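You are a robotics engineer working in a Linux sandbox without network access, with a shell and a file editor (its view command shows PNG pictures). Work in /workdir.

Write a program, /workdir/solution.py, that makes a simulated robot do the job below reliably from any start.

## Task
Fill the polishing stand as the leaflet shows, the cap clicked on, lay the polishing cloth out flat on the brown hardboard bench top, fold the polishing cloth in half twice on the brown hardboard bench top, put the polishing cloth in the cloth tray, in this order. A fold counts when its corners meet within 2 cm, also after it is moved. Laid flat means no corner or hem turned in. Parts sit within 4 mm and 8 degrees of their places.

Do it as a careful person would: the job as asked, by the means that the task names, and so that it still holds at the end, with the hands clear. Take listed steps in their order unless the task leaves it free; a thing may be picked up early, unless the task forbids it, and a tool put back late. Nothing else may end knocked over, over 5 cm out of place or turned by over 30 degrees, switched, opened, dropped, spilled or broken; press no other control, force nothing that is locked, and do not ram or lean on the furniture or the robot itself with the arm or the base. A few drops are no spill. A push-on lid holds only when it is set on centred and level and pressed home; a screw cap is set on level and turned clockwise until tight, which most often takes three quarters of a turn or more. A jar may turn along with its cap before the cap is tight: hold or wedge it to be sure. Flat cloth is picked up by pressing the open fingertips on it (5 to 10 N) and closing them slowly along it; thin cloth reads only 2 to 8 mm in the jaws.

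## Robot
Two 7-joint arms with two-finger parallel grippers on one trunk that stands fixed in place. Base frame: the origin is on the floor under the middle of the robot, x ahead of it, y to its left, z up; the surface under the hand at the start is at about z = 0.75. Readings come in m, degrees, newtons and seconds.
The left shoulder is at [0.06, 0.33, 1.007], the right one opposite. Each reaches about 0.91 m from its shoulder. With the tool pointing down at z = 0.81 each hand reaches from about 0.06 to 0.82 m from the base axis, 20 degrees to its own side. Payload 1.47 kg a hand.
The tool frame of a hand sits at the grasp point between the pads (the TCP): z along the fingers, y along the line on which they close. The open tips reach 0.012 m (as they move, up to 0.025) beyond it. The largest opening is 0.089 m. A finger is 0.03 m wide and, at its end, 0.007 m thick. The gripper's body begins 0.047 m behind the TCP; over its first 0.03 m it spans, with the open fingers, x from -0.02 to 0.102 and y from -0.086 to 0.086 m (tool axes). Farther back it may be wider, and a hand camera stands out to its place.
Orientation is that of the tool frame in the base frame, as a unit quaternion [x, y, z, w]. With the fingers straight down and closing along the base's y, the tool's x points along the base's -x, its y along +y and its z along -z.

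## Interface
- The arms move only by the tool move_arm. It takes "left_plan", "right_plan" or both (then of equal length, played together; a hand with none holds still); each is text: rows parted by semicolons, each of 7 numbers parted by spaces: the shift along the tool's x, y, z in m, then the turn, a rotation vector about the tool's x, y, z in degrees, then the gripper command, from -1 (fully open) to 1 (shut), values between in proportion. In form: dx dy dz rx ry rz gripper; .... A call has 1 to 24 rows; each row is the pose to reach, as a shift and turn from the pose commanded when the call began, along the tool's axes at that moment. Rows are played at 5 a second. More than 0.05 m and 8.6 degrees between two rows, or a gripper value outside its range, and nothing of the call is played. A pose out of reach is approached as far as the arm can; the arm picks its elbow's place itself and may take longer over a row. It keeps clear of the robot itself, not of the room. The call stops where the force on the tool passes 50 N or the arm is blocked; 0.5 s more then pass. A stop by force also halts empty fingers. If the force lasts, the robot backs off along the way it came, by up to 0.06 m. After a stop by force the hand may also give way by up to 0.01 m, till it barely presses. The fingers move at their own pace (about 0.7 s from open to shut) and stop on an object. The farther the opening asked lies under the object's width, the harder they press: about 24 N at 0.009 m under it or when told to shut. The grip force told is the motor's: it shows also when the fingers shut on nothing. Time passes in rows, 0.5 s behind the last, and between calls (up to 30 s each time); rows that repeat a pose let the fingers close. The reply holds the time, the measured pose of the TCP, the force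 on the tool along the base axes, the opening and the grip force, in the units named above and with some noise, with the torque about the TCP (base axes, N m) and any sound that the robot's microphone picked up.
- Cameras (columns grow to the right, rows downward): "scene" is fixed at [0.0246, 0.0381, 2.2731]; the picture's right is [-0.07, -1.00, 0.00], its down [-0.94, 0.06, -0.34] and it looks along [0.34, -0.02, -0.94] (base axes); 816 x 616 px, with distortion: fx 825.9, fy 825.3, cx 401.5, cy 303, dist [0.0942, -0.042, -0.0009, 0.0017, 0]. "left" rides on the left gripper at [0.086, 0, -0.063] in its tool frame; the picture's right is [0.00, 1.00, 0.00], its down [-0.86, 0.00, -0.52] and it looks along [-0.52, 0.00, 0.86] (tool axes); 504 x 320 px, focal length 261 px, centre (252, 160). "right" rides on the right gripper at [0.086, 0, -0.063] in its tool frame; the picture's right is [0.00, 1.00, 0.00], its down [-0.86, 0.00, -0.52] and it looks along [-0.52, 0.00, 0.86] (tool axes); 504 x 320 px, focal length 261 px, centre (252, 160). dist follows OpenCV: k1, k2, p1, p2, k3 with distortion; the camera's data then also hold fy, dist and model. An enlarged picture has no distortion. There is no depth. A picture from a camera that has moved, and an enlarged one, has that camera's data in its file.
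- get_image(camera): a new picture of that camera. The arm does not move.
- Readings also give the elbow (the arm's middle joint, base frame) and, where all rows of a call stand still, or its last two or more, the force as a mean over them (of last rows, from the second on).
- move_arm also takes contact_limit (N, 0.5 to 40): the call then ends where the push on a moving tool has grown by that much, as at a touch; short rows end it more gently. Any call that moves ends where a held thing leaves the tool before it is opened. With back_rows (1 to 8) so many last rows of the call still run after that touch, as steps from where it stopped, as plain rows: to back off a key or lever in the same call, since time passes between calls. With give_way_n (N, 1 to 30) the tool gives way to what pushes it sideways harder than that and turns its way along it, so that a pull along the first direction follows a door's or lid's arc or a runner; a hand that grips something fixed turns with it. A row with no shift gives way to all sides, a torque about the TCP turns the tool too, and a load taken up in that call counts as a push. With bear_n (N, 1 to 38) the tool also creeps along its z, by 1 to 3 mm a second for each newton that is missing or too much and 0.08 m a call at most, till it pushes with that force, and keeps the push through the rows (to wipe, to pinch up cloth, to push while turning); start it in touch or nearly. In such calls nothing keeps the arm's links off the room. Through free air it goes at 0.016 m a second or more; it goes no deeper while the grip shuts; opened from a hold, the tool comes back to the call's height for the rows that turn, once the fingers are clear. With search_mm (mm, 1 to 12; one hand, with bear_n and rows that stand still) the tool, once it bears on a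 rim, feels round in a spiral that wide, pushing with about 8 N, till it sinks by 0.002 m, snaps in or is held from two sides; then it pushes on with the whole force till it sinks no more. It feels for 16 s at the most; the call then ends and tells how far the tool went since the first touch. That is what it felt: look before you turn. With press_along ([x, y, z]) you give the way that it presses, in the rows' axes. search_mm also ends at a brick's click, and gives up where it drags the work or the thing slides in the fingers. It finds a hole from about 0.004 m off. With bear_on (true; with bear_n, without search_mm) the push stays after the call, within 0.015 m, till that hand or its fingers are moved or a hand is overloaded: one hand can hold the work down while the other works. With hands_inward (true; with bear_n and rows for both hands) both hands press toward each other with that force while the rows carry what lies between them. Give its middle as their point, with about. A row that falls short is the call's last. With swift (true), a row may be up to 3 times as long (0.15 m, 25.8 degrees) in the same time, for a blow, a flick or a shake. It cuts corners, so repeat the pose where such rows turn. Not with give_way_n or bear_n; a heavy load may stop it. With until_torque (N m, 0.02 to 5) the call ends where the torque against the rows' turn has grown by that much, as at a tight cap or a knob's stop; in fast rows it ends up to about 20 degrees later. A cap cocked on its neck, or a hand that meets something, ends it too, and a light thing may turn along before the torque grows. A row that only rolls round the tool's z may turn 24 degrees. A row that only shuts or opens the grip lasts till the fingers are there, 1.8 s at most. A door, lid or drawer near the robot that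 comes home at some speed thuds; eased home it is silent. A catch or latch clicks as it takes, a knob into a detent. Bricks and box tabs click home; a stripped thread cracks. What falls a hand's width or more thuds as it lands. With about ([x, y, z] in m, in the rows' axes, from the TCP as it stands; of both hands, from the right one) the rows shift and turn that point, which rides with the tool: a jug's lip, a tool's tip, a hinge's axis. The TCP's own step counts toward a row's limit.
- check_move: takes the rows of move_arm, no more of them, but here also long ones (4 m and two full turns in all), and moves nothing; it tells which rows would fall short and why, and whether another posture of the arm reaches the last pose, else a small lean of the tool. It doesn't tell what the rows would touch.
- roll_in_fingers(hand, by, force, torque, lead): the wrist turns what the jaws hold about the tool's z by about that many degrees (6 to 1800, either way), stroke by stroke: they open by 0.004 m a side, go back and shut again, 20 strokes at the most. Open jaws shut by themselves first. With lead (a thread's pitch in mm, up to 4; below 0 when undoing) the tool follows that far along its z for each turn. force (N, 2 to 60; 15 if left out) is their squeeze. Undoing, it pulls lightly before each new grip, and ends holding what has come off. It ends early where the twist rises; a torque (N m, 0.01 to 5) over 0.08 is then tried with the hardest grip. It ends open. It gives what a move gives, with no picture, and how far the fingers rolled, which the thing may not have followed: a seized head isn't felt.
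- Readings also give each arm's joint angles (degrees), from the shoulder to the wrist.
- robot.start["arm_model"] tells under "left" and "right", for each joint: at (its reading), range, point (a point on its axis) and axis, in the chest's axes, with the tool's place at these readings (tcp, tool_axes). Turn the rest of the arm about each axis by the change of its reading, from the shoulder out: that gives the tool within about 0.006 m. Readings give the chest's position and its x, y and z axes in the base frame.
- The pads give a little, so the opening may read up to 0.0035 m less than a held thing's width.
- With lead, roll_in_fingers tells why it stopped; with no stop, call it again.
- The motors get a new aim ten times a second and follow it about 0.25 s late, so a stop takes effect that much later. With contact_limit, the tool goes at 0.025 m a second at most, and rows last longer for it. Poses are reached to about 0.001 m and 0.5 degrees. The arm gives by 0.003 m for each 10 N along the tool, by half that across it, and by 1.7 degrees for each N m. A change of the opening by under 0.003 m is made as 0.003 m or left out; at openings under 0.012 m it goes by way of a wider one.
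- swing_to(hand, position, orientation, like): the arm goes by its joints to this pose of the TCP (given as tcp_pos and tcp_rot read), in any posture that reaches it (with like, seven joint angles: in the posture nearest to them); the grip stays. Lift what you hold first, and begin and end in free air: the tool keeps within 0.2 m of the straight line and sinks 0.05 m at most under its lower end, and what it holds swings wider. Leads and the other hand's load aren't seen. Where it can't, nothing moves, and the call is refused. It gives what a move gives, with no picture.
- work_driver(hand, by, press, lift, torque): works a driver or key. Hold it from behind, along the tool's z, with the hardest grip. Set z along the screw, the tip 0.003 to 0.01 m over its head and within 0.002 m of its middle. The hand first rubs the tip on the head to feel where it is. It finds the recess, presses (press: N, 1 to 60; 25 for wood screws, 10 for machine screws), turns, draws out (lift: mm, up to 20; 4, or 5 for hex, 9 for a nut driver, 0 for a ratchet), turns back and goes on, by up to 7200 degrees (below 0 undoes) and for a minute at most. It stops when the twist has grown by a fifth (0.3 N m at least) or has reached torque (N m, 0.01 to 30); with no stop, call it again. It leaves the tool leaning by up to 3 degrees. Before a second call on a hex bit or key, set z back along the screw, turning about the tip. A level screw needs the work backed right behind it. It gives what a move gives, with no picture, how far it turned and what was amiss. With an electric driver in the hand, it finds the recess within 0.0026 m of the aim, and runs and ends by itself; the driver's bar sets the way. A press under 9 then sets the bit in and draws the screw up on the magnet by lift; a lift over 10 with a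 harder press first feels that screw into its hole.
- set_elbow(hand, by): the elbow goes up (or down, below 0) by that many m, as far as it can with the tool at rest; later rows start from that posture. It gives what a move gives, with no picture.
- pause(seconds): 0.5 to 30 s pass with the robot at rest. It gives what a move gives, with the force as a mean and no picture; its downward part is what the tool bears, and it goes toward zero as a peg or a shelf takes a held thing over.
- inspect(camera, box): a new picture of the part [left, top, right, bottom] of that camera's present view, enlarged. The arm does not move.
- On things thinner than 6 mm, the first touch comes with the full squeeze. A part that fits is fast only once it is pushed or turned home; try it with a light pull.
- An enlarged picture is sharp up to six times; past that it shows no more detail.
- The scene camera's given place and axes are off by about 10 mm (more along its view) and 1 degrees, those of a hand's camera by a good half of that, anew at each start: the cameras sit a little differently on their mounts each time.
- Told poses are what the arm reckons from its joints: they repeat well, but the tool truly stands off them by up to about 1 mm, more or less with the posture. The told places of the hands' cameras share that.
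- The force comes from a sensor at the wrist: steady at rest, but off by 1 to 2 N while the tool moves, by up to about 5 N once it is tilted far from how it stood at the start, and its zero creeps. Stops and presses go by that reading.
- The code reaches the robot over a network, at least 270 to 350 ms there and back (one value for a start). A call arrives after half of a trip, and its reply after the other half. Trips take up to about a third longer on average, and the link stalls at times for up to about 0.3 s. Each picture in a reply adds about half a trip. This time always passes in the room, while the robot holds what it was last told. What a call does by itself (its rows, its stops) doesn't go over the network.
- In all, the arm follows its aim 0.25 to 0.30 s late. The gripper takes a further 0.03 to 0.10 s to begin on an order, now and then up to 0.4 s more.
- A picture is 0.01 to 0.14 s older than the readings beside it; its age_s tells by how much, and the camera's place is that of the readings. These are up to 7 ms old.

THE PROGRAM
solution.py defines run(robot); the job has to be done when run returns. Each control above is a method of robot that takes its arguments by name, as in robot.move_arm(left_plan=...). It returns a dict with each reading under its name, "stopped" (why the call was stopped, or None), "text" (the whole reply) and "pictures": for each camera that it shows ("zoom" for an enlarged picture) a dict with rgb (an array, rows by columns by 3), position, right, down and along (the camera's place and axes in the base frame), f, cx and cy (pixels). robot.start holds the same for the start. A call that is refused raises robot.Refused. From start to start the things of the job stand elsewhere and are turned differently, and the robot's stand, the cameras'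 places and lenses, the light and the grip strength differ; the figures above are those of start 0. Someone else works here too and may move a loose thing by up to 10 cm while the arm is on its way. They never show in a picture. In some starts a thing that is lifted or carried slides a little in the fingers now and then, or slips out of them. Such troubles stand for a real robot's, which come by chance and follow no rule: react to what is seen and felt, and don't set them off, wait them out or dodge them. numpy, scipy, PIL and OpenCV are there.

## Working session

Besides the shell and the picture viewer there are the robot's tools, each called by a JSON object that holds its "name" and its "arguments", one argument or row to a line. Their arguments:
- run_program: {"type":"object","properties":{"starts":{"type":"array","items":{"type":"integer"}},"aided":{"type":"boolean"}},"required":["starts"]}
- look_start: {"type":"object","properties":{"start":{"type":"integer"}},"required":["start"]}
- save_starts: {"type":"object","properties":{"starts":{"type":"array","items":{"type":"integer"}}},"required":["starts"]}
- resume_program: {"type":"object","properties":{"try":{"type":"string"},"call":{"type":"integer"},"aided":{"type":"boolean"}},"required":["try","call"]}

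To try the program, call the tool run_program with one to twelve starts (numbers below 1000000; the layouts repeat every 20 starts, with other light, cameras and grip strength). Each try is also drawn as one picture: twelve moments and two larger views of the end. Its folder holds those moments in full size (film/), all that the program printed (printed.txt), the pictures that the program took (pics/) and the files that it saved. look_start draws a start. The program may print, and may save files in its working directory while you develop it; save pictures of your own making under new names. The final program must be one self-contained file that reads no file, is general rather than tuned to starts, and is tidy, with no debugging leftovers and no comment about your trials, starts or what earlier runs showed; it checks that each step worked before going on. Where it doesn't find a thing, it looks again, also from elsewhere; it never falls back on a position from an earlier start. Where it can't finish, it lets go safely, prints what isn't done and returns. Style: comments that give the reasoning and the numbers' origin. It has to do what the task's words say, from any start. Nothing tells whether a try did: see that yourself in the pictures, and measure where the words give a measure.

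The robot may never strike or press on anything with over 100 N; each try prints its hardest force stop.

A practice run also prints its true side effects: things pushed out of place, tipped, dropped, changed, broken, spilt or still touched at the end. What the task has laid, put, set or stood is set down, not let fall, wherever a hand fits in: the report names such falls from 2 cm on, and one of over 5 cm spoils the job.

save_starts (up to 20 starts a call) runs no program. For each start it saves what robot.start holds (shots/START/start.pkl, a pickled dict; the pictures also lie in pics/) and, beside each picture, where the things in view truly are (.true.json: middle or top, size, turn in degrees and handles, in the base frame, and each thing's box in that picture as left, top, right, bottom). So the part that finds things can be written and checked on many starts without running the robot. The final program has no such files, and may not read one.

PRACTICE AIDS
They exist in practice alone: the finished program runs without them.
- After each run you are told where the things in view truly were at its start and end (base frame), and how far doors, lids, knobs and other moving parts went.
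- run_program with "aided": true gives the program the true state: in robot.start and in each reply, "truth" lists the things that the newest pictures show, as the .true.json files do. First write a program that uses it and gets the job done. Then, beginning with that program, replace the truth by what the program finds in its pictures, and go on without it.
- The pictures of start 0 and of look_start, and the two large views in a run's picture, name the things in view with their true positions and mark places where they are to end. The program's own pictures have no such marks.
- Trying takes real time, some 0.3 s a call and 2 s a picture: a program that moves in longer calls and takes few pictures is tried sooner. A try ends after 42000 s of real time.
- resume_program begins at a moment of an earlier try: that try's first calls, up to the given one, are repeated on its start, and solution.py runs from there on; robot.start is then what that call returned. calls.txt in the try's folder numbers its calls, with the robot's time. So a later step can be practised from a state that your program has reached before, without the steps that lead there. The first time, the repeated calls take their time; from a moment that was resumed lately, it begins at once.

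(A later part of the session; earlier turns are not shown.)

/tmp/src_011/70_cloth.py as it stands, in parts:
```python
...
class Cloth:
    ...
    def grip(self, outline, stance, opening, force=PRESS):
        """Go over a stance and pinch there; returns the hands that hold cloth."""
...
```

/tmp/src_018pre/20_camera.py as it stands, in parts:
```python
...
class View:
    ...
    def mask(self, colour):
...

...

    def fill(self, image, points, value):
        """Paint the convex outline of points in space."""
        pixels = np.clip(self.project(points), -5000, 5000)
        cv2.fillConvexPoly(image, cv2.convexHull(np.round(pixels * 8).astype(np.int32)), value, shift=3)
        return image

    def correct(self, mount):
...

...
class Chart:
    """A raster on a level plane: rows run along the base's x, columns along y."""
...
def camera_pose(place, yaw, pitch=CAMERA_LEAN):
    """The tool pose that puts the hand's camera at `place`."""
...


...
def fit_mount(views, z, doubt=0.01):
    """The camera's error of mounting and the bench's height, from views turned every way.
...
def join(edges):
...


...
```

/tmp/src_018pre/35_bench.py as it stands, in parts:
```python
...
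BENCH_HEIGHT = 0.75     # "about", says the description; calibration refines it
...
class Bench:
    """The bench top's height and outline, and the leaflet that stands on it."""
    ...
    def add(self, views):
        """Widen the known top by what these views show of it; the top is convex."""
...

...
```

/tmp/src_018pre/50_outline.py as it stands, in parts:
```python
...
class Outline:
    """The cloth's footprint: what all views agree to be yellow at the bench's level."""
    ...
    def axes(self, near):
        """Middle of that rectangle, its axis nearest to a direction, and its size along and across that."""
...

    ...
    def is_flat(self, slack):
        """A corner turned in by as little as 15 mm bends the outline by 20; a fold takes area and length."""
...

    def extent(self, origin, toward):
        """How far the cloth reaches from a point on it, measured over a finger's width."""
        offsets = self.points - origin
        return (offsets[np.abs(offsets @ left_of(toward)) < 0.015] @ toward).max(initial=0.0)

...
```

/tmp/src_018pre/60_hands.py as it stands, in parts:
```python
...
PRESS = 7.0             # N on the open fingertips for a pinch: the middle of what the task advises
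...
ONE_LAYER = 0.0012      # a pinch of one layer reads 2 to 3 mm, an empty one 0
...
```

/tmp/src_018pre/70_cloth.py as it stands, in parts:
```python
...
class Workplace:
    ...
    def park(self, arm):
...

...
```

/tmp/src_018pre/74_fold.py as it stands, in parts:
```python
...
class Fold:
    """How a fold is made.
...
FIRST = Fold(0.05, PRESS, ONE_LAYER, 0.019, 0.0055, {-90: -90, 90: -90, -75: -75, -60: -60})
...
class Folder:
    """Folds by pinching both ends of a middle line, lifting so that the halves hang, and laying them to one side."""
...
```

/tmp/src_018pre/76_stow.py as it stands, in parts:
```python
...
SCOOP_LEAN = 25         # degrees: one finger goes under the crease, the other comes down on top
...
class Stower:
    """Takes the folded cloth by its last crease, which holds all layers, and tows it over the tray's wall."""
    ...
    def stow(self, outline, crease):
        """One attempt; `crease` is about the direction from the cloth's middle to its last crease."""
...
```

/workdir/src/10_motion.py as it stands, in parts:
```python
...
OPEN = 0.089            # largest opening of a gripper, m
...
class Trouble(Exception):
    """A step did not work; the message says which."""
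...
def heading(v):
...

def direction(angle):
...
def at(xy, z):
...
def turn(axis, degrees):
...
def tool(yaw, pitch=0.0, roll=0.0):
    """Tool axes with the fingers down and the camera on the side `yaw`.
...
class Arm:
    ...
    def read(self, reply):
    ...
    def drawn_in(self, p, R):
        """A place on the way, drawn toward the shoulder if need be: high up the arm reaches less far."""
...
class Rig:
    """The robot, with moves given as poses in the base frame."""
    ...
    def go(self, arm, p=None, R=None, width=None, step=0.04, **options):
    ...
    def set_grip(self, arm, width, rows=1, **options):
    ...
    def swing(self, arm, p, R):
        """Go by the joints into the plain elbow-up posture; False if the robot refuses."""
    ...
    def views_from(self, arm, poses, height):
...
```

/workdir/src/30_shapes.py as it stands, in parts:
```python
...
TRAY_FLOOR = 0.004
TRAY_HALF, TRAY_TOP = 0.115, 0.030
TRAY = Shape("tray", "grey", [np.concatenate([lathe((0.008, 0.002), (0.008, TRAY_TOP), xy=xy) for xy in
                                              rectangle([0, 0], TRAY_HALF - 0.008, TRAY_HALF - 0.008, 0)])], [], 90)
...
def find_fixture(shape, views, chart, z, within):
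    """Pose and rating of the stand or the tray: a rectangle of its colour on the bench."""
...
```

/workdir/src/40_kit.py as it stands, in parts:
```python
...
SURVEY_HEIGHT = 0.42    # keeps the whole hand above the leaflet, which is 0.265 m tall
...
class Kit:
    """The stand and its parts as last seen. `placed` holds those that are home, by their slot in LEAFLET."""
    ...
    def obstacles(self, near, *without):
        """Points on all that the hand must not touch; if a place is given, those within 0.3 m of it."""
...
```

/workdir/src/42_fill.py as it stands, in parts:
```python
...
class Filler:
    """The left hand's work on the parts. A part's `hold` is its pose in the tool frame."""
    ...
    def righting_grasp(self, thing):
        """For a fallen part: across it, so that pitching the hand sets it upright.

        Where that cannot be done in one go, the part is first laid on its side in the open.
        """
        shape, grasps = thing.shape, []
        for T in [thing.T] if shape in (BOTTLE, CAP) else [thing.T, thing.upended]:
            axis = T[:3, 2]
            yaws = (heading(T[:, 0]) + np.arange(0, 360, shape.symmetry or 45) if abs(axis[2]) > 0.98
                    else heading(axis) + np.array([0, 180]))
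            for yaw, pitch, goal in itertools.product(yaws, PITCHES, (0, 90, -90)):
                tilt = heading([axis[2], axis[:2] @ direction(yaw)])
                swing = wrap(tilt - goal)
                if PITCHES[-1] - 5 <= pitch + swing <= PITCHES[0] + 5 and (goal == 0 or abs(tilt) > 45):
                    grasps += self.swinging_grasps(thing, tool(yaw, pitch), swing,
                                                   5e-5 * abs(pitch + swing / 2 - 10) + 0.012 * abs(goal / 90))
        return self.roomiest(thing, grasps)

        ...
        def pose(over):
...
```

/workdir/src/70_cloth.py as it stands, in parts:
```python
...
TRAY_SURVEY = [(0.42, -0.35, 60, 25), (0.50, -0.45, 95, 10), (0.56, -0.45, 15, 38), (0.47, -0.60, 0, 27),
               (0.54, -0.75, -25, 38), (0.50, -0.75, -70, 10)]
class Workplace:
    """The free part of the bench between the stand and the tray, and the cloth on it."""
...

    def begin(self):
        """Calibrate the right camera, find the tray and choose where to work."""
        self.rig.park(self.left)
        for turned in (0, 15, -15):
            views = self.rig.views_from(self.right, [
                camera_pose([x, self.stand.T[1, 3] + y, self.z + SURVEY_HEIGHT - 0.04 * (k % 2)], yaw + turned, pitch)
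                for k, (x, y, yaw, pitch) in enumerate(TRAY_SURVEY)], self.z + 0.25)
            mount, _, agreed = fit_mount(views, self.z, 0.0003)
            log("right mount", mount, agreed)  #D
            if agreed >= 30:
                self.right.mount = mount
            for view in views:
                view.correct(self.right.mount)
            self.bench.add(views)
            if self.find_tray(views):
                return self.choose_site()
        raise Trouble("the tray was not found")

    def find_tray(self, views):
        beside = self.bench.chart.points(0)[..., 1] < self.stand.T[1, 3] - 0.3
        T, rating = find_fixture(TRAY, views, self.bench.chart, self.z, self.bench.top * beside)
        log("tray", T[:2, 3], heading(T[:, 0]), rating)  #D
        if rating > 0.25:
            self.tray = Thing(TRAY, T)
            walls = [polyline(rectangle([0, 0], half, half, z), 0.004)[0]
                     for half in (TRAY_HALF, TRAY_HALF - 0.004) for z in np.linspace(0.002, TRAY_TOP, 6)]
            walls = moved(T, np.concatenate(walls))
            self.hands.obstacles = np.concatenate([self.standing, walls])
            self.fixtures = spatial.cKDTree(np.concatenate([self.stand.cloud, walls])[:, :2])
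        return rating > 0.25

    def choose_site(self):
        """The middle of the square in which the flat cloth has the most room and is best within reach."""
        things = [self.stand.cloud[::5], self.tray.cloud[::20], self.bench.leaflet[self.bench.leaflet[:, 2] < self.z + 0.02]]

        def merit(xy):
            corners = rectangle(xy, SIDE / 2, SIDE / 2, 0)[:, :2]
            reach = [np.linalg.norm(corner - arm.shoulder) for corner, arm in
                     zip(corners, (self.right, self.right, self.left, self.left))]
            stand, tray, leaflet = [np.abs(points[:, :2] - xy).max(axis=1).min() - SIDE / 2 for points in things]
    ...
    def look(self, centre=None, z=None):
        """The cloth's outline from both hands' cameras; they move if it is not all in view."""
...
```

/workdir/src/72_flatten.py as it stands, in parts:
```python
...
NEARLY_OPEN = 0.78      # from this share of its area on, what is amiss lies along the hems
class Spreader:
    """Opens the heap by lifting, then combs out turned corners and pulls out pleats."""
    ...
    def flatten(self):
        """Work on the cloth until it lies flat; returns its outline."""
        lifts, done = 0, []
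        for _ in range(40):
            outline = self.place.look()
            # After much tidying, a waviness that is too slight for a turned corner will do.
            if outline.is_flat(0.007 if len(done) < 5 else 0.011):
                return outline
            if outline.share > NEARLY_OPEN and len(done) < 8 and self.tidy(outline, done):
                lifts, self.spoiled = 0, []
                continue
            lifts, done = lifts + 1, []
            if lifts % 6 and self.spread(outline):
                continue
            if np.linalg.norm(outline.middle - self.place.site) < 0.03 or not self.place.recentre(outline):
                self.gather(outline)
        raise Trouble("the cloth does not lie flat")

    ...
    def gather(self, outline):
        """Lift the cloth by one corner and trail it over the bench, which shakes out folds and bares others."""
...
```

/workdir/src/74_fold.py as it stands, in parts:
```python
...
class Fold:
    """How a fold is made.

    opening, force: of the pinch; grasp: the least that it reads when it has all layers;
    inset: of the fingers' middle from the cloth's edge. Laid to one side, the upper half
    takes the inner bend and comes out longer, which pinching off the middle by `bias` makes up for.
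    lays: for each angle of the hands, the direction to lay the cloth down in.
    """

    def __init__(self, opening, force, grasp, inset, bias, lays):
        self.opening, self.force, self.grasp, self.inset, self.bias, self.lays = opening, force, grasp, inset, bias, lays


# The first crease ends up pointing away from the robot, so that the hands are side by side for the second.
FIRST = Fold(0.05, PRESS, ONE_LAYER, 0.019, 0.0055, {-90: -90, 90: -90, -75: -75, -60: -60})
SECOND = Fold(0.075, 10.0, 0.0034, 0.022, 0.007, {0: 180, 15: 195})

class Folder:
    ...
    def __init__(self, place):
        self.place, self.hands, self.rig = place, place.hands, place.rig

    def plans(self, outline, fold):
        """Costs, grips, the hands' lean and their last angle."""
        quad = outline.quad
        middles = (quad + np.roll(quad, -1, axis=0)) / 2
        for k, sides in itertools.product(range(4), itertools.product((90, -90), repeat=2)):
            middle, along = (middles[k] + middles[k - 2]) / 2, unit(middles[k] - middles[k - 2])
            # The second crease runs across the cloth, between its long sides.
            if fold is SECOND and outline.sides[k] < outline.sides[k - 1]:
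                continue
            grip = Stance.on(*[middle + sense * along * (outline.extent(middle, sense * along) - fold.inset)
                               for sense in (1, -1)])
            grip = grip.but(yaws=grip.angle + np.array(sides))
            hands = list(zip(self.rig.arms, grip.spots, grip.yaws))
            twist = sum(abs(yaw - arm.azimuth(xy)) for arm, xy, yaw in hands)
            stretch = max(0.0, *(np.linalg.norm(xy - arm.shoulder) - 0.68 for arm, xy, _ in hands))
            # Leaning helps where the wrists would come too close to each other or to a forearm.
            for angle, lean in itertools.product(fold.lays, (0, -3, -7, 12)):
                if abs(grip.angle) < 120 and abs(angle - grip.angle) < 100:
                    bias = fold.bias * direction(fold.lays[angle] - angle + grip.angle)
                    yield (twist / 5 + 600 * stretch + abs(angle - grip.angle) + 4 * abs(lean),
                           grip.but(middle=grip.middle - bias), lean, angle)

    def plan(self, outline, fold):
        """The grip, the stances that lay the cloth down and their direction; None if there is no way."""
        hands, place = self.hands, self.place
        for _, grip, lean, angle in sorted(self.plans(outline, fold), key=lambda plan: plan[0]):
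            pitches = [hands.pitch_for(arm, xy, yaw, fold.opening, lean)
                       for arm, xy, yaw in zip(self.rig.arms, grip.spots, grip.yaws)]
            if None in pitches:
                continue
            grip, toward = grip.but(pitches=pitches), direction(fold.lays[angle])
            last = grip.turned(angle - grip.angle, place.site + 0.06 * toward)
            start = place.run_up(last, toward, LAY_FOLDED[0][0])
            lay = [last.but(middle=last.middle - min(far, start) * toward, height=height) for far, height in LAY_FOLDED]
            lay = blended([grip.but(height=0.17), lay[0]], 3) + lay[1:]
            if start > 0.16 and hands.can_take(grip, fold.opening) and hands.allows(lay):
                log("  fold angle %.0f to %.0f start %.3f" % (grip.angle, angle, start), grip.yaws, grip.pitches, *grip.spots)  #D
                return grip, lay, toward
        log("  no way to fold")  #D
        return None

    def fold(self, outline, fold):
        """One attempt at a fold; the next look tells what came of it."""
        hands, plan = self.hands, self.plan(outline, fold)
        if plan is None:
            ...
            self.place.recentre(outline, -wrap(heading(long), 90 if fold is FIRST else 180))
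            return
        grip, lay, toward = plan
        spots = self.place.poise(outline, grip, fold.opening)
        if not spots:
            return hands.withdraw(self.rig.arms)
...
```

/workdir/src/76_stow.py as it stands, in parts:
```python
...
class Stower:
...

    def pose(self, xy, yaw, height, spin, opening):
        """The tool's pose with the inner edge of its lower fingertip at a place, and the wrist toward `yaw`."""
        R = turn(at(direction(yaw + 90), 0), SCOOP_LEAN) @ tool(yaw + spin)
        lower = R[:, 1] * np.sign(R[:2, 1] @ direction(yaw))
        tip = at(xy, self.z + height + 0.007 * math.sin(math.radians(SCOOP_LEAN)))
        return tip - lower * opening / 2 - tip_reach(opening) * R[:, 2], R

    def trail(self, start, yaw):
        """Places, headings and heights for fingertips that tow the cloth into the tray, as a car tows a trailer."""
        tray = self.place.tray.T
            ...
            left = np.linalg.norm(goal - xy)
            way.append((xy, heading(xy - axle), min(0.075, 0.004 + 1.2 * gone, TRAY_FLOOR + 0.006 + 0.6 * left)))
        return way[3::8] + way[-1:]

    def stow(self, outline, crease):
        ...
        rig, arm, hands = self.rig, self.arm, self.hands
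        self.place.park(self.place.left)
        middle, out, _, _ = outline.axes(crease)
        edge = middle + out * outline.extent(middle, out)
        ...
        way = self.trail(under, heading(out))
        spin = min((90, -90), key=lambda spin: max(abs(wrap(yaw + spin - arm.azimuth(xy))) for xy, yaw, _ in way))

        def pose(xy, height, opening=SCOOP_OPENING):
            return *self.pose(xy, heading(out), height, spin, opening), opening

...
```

```bash
cd /workdir && python3 - <<'E'
s=open('src/42_fill.py').read()
s=s.replace('''            yaws = (heading(T[:, 0]) + np.arange(0, 360, shape.symmetry or 45) if abs(axis[2]) > 0.98
                    else heading(axis) + np.array([0, 180]))
''','''            level = abs(axis[2]) > (0.9 if shape.symmetry else 0.98)
            yaws = heading(T[:, 0] if level else axis) + np.arange(0, 360, (shape.symmetry or 45) if level else 180)
''')
open('src/42_fill.py','w').write(s)

s=open('src/74_fold.py').read()
s=s.replace('''    lays: for each angle of the hands, the direction to lay the cloth down in.
''','''    lays: for each angle of the hands, the direction to lay the cloth down in and what that costs.
''')
s=s.replace('''FIRST = Fold(0.05, PRESS, ONE_LAYER, 0.019, 0.0055, {-90: -90, 90: -90, -75: -75, -60: -60})
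SECOND = Fold(0.075, 10.0, 0.0034, 0.022, 0.007, {0: 180, 15: 195})''','''FIRST = Fold(0.05, PRESS, ONE_LAYER, 0.019, 0.0055, {-90: (-90, 0), 90: (-90, 0), -75: (-75, 0), 60: (-120, 20), 45: (-135, 30)})
SECOND = Fold(0.075, 10.0, 0.0034, 0.022, 0.007, {0: (180, 30), 15: (195, 20), 30: (210, 10), 45: (225, 0)})''')
s=s.replace('''                    bias = fold.bias * direction(fold.lays[angle] - angle + grip.angle)
                    yield (twist / 5 + 600 * stretch + abs(angle - grip.angle) + 4 * abs(lean),
''','''                    toward, cost = fold.lays[angle]
                    bias = fold.bias * direction(toward - angle + grip.angle)
                    yield (cost + twist / 5 + 600 * stretch + abs(angle - grip.angle) + 4 * abs(lean),
''')
s=s.replace("direction(fold.lays[angle])\n","direction(fold.lays[angle][0])\n")
s=s.replace('''        self.place, self.hands, self.rig = place, place.hands, place.rig

    def plans''','''        self.place, self.hands, self.rig = place, place.hands, place.rig
        self.crease = -X                   # where the last crease lies, seen from the cloth's middle

    def plans''')
s=s.replace('''        grip, lay, toward = plan
''','''        grip, lay, toward = plan
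        self.crease = toward
''')
open('src/74_fold.py','w').write(s)

s=open('src/50_outline.py').read()
s=s.replace('''    def extent(self, origin, toward):''','''    def is_folded(self, times):
        """Whether the outline is the half or the quarter of the square that folds with meeting corners give."""
        short, long = sorted(self.axes(X)[2:])
        return (self.whole and abs(self.share * 2 ** times - 1.03) < 0.09
                and short < 0.172 and long < (0.335 if times == 1 else 0.178))

    def extent(self, origin, toward):''')
open('src/50_outline.py','w').write(s)

s=open('src/70_cloth.py').read()
i=s.index('    def begin(self):'); j=s.index('    def find_tray')
s=s[:i]+'''    def begin(self):
        """Calibrate the right camera, find the tray and choose where to work."""
        self.rig.park(self.left)
        self.search_tray()
        self.choose_site()

    def search_tray(self):
        for turned in (0, 15, -15):
            views = self.rig.views_from(self.right, [
                camera_pose([x, self.stand.T[1, 3] + y, self.z + SURVEY_HEIGHT - 0.04 * (k % 2)], yaw + turned, pitch)
                for k, (x, y, yaw, pitch) in enumerate(TRAY_SURVEY)], self.z + 0.25)
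            mount, _, agreed = fit_mount(views, self.z, 0.0003)
            log("right mount", mount, agreed)  #D
            if agreed >= 30:
                self.right.mount = mount
            for view in views:
                view.correct(self.right.mount)
            self.bench.add(views)
            if self.find_tray(views):
                return
        raise Trouble("the tray was not found")

    def look_at_tray(self):
        """Find the tray anew, as it may have been moved; returns the outline of the cloth in or near it."""
        self.rig.park(self.left)
        for _ in range(2):
            centre = self.tray.T[:2, 3]
            views = self.rig.views_from(self.right, [
                camera_pose(at(centre + side * 0.06 * Y - 0.02 * X, self.z + 0.4), 0, 27) for side in (1, -1)], self.z + 0.2)
            if self.find_tray(views):
                break
            self.search_tray()
        return Outline(views, Chart(centre - 0.42, centre + 0.42, 0.001), self.z + TRAY_FLOOR)

    def beyond_tray(self, points):
        """How far places lie outside the tray's floor; below zero inside."""
        return np.abs((points - self.tray.T[:2, 3]) @ self.tray.T[:2, :2]).max(axis=-1) - (TRAY_HALF - 0.004)

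'''+s[j:]
s=s.replace('''        T, rating = find_fixture(TRAY, views, self.bench.chart, self.z, self.bench.top * beside)''','''        T, rating = find_fixture(TRAY, [view.besides("yellow") for view in views],
                                 self.bench.chart, self.z, self.bench.top * beside)''')
open('src/70_cloth.py','w').write(s)

s=open('src/20_camera.py').read()
s=s.replace('''    def fill(self, image, points, value):''','''    def besides(self, colour):
        """A copy in which all of a colour counts as unseen."""
        view = copy.copy(self)
        view.clear = self.clear * (1 - cv2.dilate(self.mask(colour), np.ones((3, 3), np.uint8)))
        return view

    def fill(self, image, points, value):''')
open('src/20_camera.py','w').write(s)

s=open('src/72_flatten.py').read()
s=s.replace('''            if outline.share > NEARLY_OPEN and''','''            if self.place.beyond_tray(outline.points).min() < -0.02:
                self.gather(outline)
                continue
            if outline.share > NEARLY_OPEN and''')
open('src/72_flatten.py','w').write(s)

s=open('src/76_stow.py').read()
s=s.replace('''    def pose(self, xy, yaw, height, spin, opening):
        """The tool's pose with the inner edge of its lower fingertip at a place, and the wrist toward `yaw`."""
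        R = turn(at(direction(yaw + 90), 0), SCOOP_LEAN) @ tool(yaw + spin)''','''    def pose(self, xy, yaw, height, lean, spin, opening):
        """The tool's pose with the inner edge of its lower fingertip at a place, and the wrist toward `yaw`."""
        R = turn(at(direction(yaw + 90), 0), lean) @ tool(yaw + spin)''')
s=s.replace("math.radians(SCOOP_LEAN)))","math.radians(lean)))")
s=s.replace('''Places, headings and heights for fingertips''','''Places, headings, heights and leans for fingertips''')
s=s.replace('''            way.append((xy, heading(xy - axle), min(0.075, 0.004 + 1.2 * gone, TRAY_FLOOR + 0.006 + 0.6 * left)))''','''            # The hand straightens up at the end, or its links would come down on the far wall.
            way.append((xy, heading(xy - axle), min(0.075, 0.004 + 1.2 * gone, TRAY_FLOOR + 0.006 + 0.6 * left),
                        min(SCOOP_LEAN, 10 + 200 * left)))''')
s=s.replace("        self.place.park(self.place.left)\n","")
s=s.replace("for xy, yaw, _ in way))","for xy, yaw, *_ in way))")
s=s.replace("self.pose(xy, heading(out), height, spin, opening), opening","self.pose(xy, heading(out), height, SCOOP_LEAN, spin, opening), opening")
open('src/76_stow.py','w').write(s)
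E
cat > src/90_run.py <<'E'
# ----------------------------------------------------------------------------
# The job
# ----------------------------------------------------------------------------


def fold_twice(place, folder, outline):
    """Fold the flat cloth twice; returns its outline then, or None if it has to be laid out anew."""
    for times, fold in ((1, FIRST), (2, SECOND)):
        for _ in range(4):
            folder.fold(outline, fold)
            outline = place.look()
            # A pinch that has missed leaves the cloth as it was.
            if not (outline.is_flat(0.011) if times == 1 else outline.is_folded(1)):
                break
        if not outline.is_folded(times):
            return None
    return outline


def put_away(place, crease):
    """Put the folded cloth in the tray; False if it has come unfolded or lies on the wall."""
    for _ in range(4):
        place.look_at_tray()
        outline = place.look()
        if not outline.is_folded(2) or place.beyond_tray(outline.points).min() < 0:
            return False
        crease = Stower(place).stow(outline, crease)
        outline = place.look_at_tray()
        if outline.is_folded(2) and place.beyond_tray(outline.points).max() < 0.006:
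            return True
    return False


def do_cloth(place, steps):
    """Lay out, fold and put away; whatever goes wrong on the way, it is begun again from the flat cloth."""
    spreader, folder = Spreader(place), Folder(place)
    for _ in range(4):
        steps[:] = ["laying the cloth flat", "folding it", "putting it in the tray"]
        outline = spreader.flatten()
        del steps[0]
        if fold_twice(place, folder, outline):
            del steps[0]
            if put_away(place, folder.crease):
                del steps[0]
                return
    raise Trouble("the cloth does not stay folded")


def clear_hands(rig):
    """Set down whatever a hand still holds, and take both up out of the way."""
    for arm in rig.arms:
        if arm.grip < 0.002 < arm.width:
            rig.go(arm, at(arm.p, BENCH_HEIGHT), step=0.005, contact_limit=3)
            rig.set_grip(arm, min(arm.width + 0.02, OPEN), 2)
        rig.go(arm, arm.drawn_in(at(arm.p, max(arm.p[2], BENCH_HEIGHT + 0.2)), arm.R), step=0.02)
    for arm in rig.arms:
        rig.park(arm)


def run(robot):
    rig, bench = Rig(robot), Bench()
    steps = ["filling the stand", "laying the cloth flat", "folding it", "putting it in the tray"]
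    try:
        rig.swing(rig.right, at(rig.right.shoulder + [0.29, -0.02], 1.1), tool(0))
        kit = Kit(rig, bench)
        kit.begin()
        Filler(kit).fill()
        kit.cloth = np.zeros((0, 3))
        place = Workplace(rig, bench, kit.stand, kit.obstacles(None))
        del steps[0]
        place.begin()
        do_cloth(place, steps)
    except (Trouble, robot.Refused) as trouble:
        print("Stopped because %s. Not done: %s." % (trouble, ", ".join(steps)))
    clear_hands(rig)
E
sed -n '/def stow/,$p' src/76_stow.py
```

```text
    def stow(self, outline, crease):
        """One attempt; `crease` is about the direction from the cloth's middle to its last crease."""
        rig, arm, hands = self.rig, self.arm, self.hands
        middle, out, _, _ = outline.axes(crease)
        edge = middle + out * outline.extent(middle, out)
        before, under = edge + 0.008 * out, edge - 0.012 * out
        way = self.trail(under, heading(out))
        spin = min((90, -90), key=lambda spin: max(abs(wrap(yaw + spin - arm.azimuth(xy))) for xy, yaw, *_ in way))

        def pose(xy, height, opening=SCOOP_OPENING):
            return *self.pose(xy, heading(out), height, SCOOP_LEAN, spin, opening), opening

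        rig.travel({arm: pose(before, 0.06)}, self.z + CROSSING, ROW_STEP)
        if not self.place.in_place(outline, {arm: edge}):
            return
        rig.go(arm, *pose(before, 0.008), step=0.01)
        rig.go(arm, *pose(before, -0.004), step=0.002, contact_limit=2)
        height = arm.p[2] - pose(before, 0)[0][2] + 0.0006
        rig.follow({arm: [pose(before, height), pose(under, height)]}, 0.008, onward=True)
        rig.follow({arm: [pose(under, height, opening) for opening in np.linspace(SCOOP_OPENING, 0.01, 7)[1:]]
                    + [(*pose(under, height, 0.008)[:2], 0.0)] * 2}, onward=True)
        log("  scoop h %.1f w %.1f" % (1000 * height, 1000 * arm.width))  #D
        if arm.width > ALL_LAYERS:
            stop = rig.follow({arm: [(*self.pose(*point, spin, 0.006), 0.0) for point in way]}, 0.012, onward=True)
            log("  trailed", stop, arm.width)  #D
        hands.shift({arm: [(at(0.008 * direction(heading(-arm.R[:, 2])), 0), 0.022)] * 2}, 0.005)
        hands.withdraw([arm])
```

```bash
cd /workdir && ls -la src dev exp && wc -l src/*.py
```

```text
dev:
total 128
drwxr-xr-x  3 agent agent  4096 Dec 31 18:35 .
drwxr-xr-x 10 agent agent  4096 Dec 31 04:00 ..
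-rw-r--r--  1 agent agent   608 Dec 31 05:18 build.py
-rw-r--r--  1 agent agent  4989 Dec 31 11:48 debug.py
-rw-r--r--  1 agent agent  2319 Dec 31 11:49 fake.py
-rw-r--r--  1 agent agent  3475 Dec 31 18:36 fake2.py
-rw-r--r--  1 agent agent   963 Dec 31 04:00 kin.py
-rwxr-xr-x  1 agent agent   595 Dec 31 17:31 last.sh
-rw-r--r--  1 agent agent 11477 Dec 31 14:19 layouts.pkl
-rw-r--r--  1 agent agent   390 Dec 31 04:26 load.py
-rw-r--r--  1 agent agent   858 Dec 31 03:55 mont.py
-rwxr-xr-x  1 agent agent   361 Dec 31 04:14 res.sh
-rwxr-xr-x  1 agent agent   356 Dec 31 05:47 short.sh
drwxr-xr-x  2 agent agent  4096 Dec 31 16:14 state
-rw-r--r--  1 agent agent  1252 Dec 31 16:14 state.py
-rw-r--r--  1 agent agent  1545 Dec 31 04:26 t_cal.py
-rw-r--r--  1 agent agent  2521 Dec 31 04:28 t_col.py
-rw-r--r--  1 agent agent  1013 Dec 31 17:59 t_ears.py
-rw-r--r--  1 agent agent  1020 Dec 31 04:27 t_geo.py
-rw-r--r--  1 agent agent  2709 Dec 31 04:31 t_geo2.py
-rw-r--r--  1 agent agent   571 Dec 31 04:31 t_grip.py
-rw-r--r--  1 agent agent  1706 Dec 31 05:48 t_hold.py
-rw-r--r--  1 agent agent   639 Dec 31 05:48 t_ov.py
-rw-r--r--  1 agent agent   986 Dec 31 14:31 t_pairs.py
-rw-r--r--  1 agent agent  2299 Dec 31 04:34 t_parts.py
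-rw-r--r--  1 agent agent   563 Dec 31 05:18 t_reach.py
-rw-r--r--  1 agent agent  1088 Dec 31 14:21 t_room.py
-rw-r--r--  1 agent agent   724 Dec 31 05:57 t_x.py
-rwxr-xr-x  1 agent agent   727 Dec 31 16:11 tops.sh

exp:
total 92
drwxr-xr-x  2 agent agent  4096 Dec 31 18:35 .
drwxr-xr-x 10 agent agent  4096 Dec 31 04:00 ..
-rw-r--r--  1 agent agent   368 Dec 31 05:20 a1.py
-rw-r--r--  1 agent agent 11019 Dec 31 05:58 c1.py
-rw-r--r--  1 agent agent  8431 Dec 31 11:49 c2.py
-rw-r--r--  1 agent agent  2434 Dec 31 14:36 e1.py
-rw-r--r--  1 agent agent  1620 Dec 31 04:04 e2.py
-rw-r--r--  1 agent agent  1271 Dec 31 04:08 e3.py
-rw-r--r--  1 agent agent  1927 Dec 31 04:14 e4.py
-rw-r--r--  1 agent agent  2107 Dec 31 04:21 e5.py
-rw-r--r--  1 agent agent  1236 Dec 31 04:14 lib1.py
-rw-r--r--  1 agent agent  6615 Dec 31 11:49 lib2.py
-rw-r--r--  1 agent agent  3567 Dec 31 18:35 lib3.py
-rw-r--r--  1 agent agent  1880 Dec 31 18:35 lib4.py
-rw-r--r--  1 agent agent  1079 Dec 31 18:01 r1.py
-rw-r--r--  1 agent agent  1254 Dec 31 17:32 r2.py
-rw-r--r--  1 agent agent  1763 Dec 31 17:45 r3.py
-rw-r--r--  1 agent agent  1628 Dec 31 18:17 r4.py

src:
total 164
drwxr-xr-x  2 agent agent  4096 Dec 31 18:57 .
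drwxr-xr-x 10 agent agent  4096 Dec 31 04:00 ..
-rw-r--r--  1 agent agent 18941 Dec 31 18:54 10_motion.py
-rw-r--r--  1 agent agent 14709 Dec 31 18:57 20_camera.py
-rw-r--r--  1 agent agent 13404 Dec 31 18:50 30_shapes.py
-rw-r--r--  1 agent agent  3286 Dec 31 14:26 35_bench.py
-rw-r--r--  1 agent agent 11552 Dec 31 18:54 40_kit.py
-rw-r--r--  1 agent agent 20718 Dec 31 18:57 42_fill.py
-rw-r--r--  1 agent agent  7892 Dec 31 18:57 50_outline.py
-rw-r--r--  1 agent agent  9123 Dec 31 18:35 60_hands.py
-rw-r--r--  1 agent agent  8869 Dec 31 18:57 70_cloth.py
-rw-r--r--  1 agent agent 14968 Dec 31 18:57 72_flatten.py
-rw-r--r--  1 agent agent  5944 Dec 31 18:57 74_fold.py
-rw-r--r--  1 agent agent  4047 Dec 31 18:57 76_stow.py
-rw-r--r--  1 agent agent  2948 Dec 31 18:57 90_run.py
   440 src/10_motion.py
   301 src/20_camera.py
   268 src/30_shapes.py
    63 src/35_bench.py
   221 src/40_kit.py
   370 src/42_fill.py
   139 src/50_outline.py
   174 src/60_hands.py
   160 src/70_cloth.py
   252 src/72_flatten.py
   100 src/74_fold.py
    69 src/76_stow.py
    75 src/90_run.py
  2632 total
```

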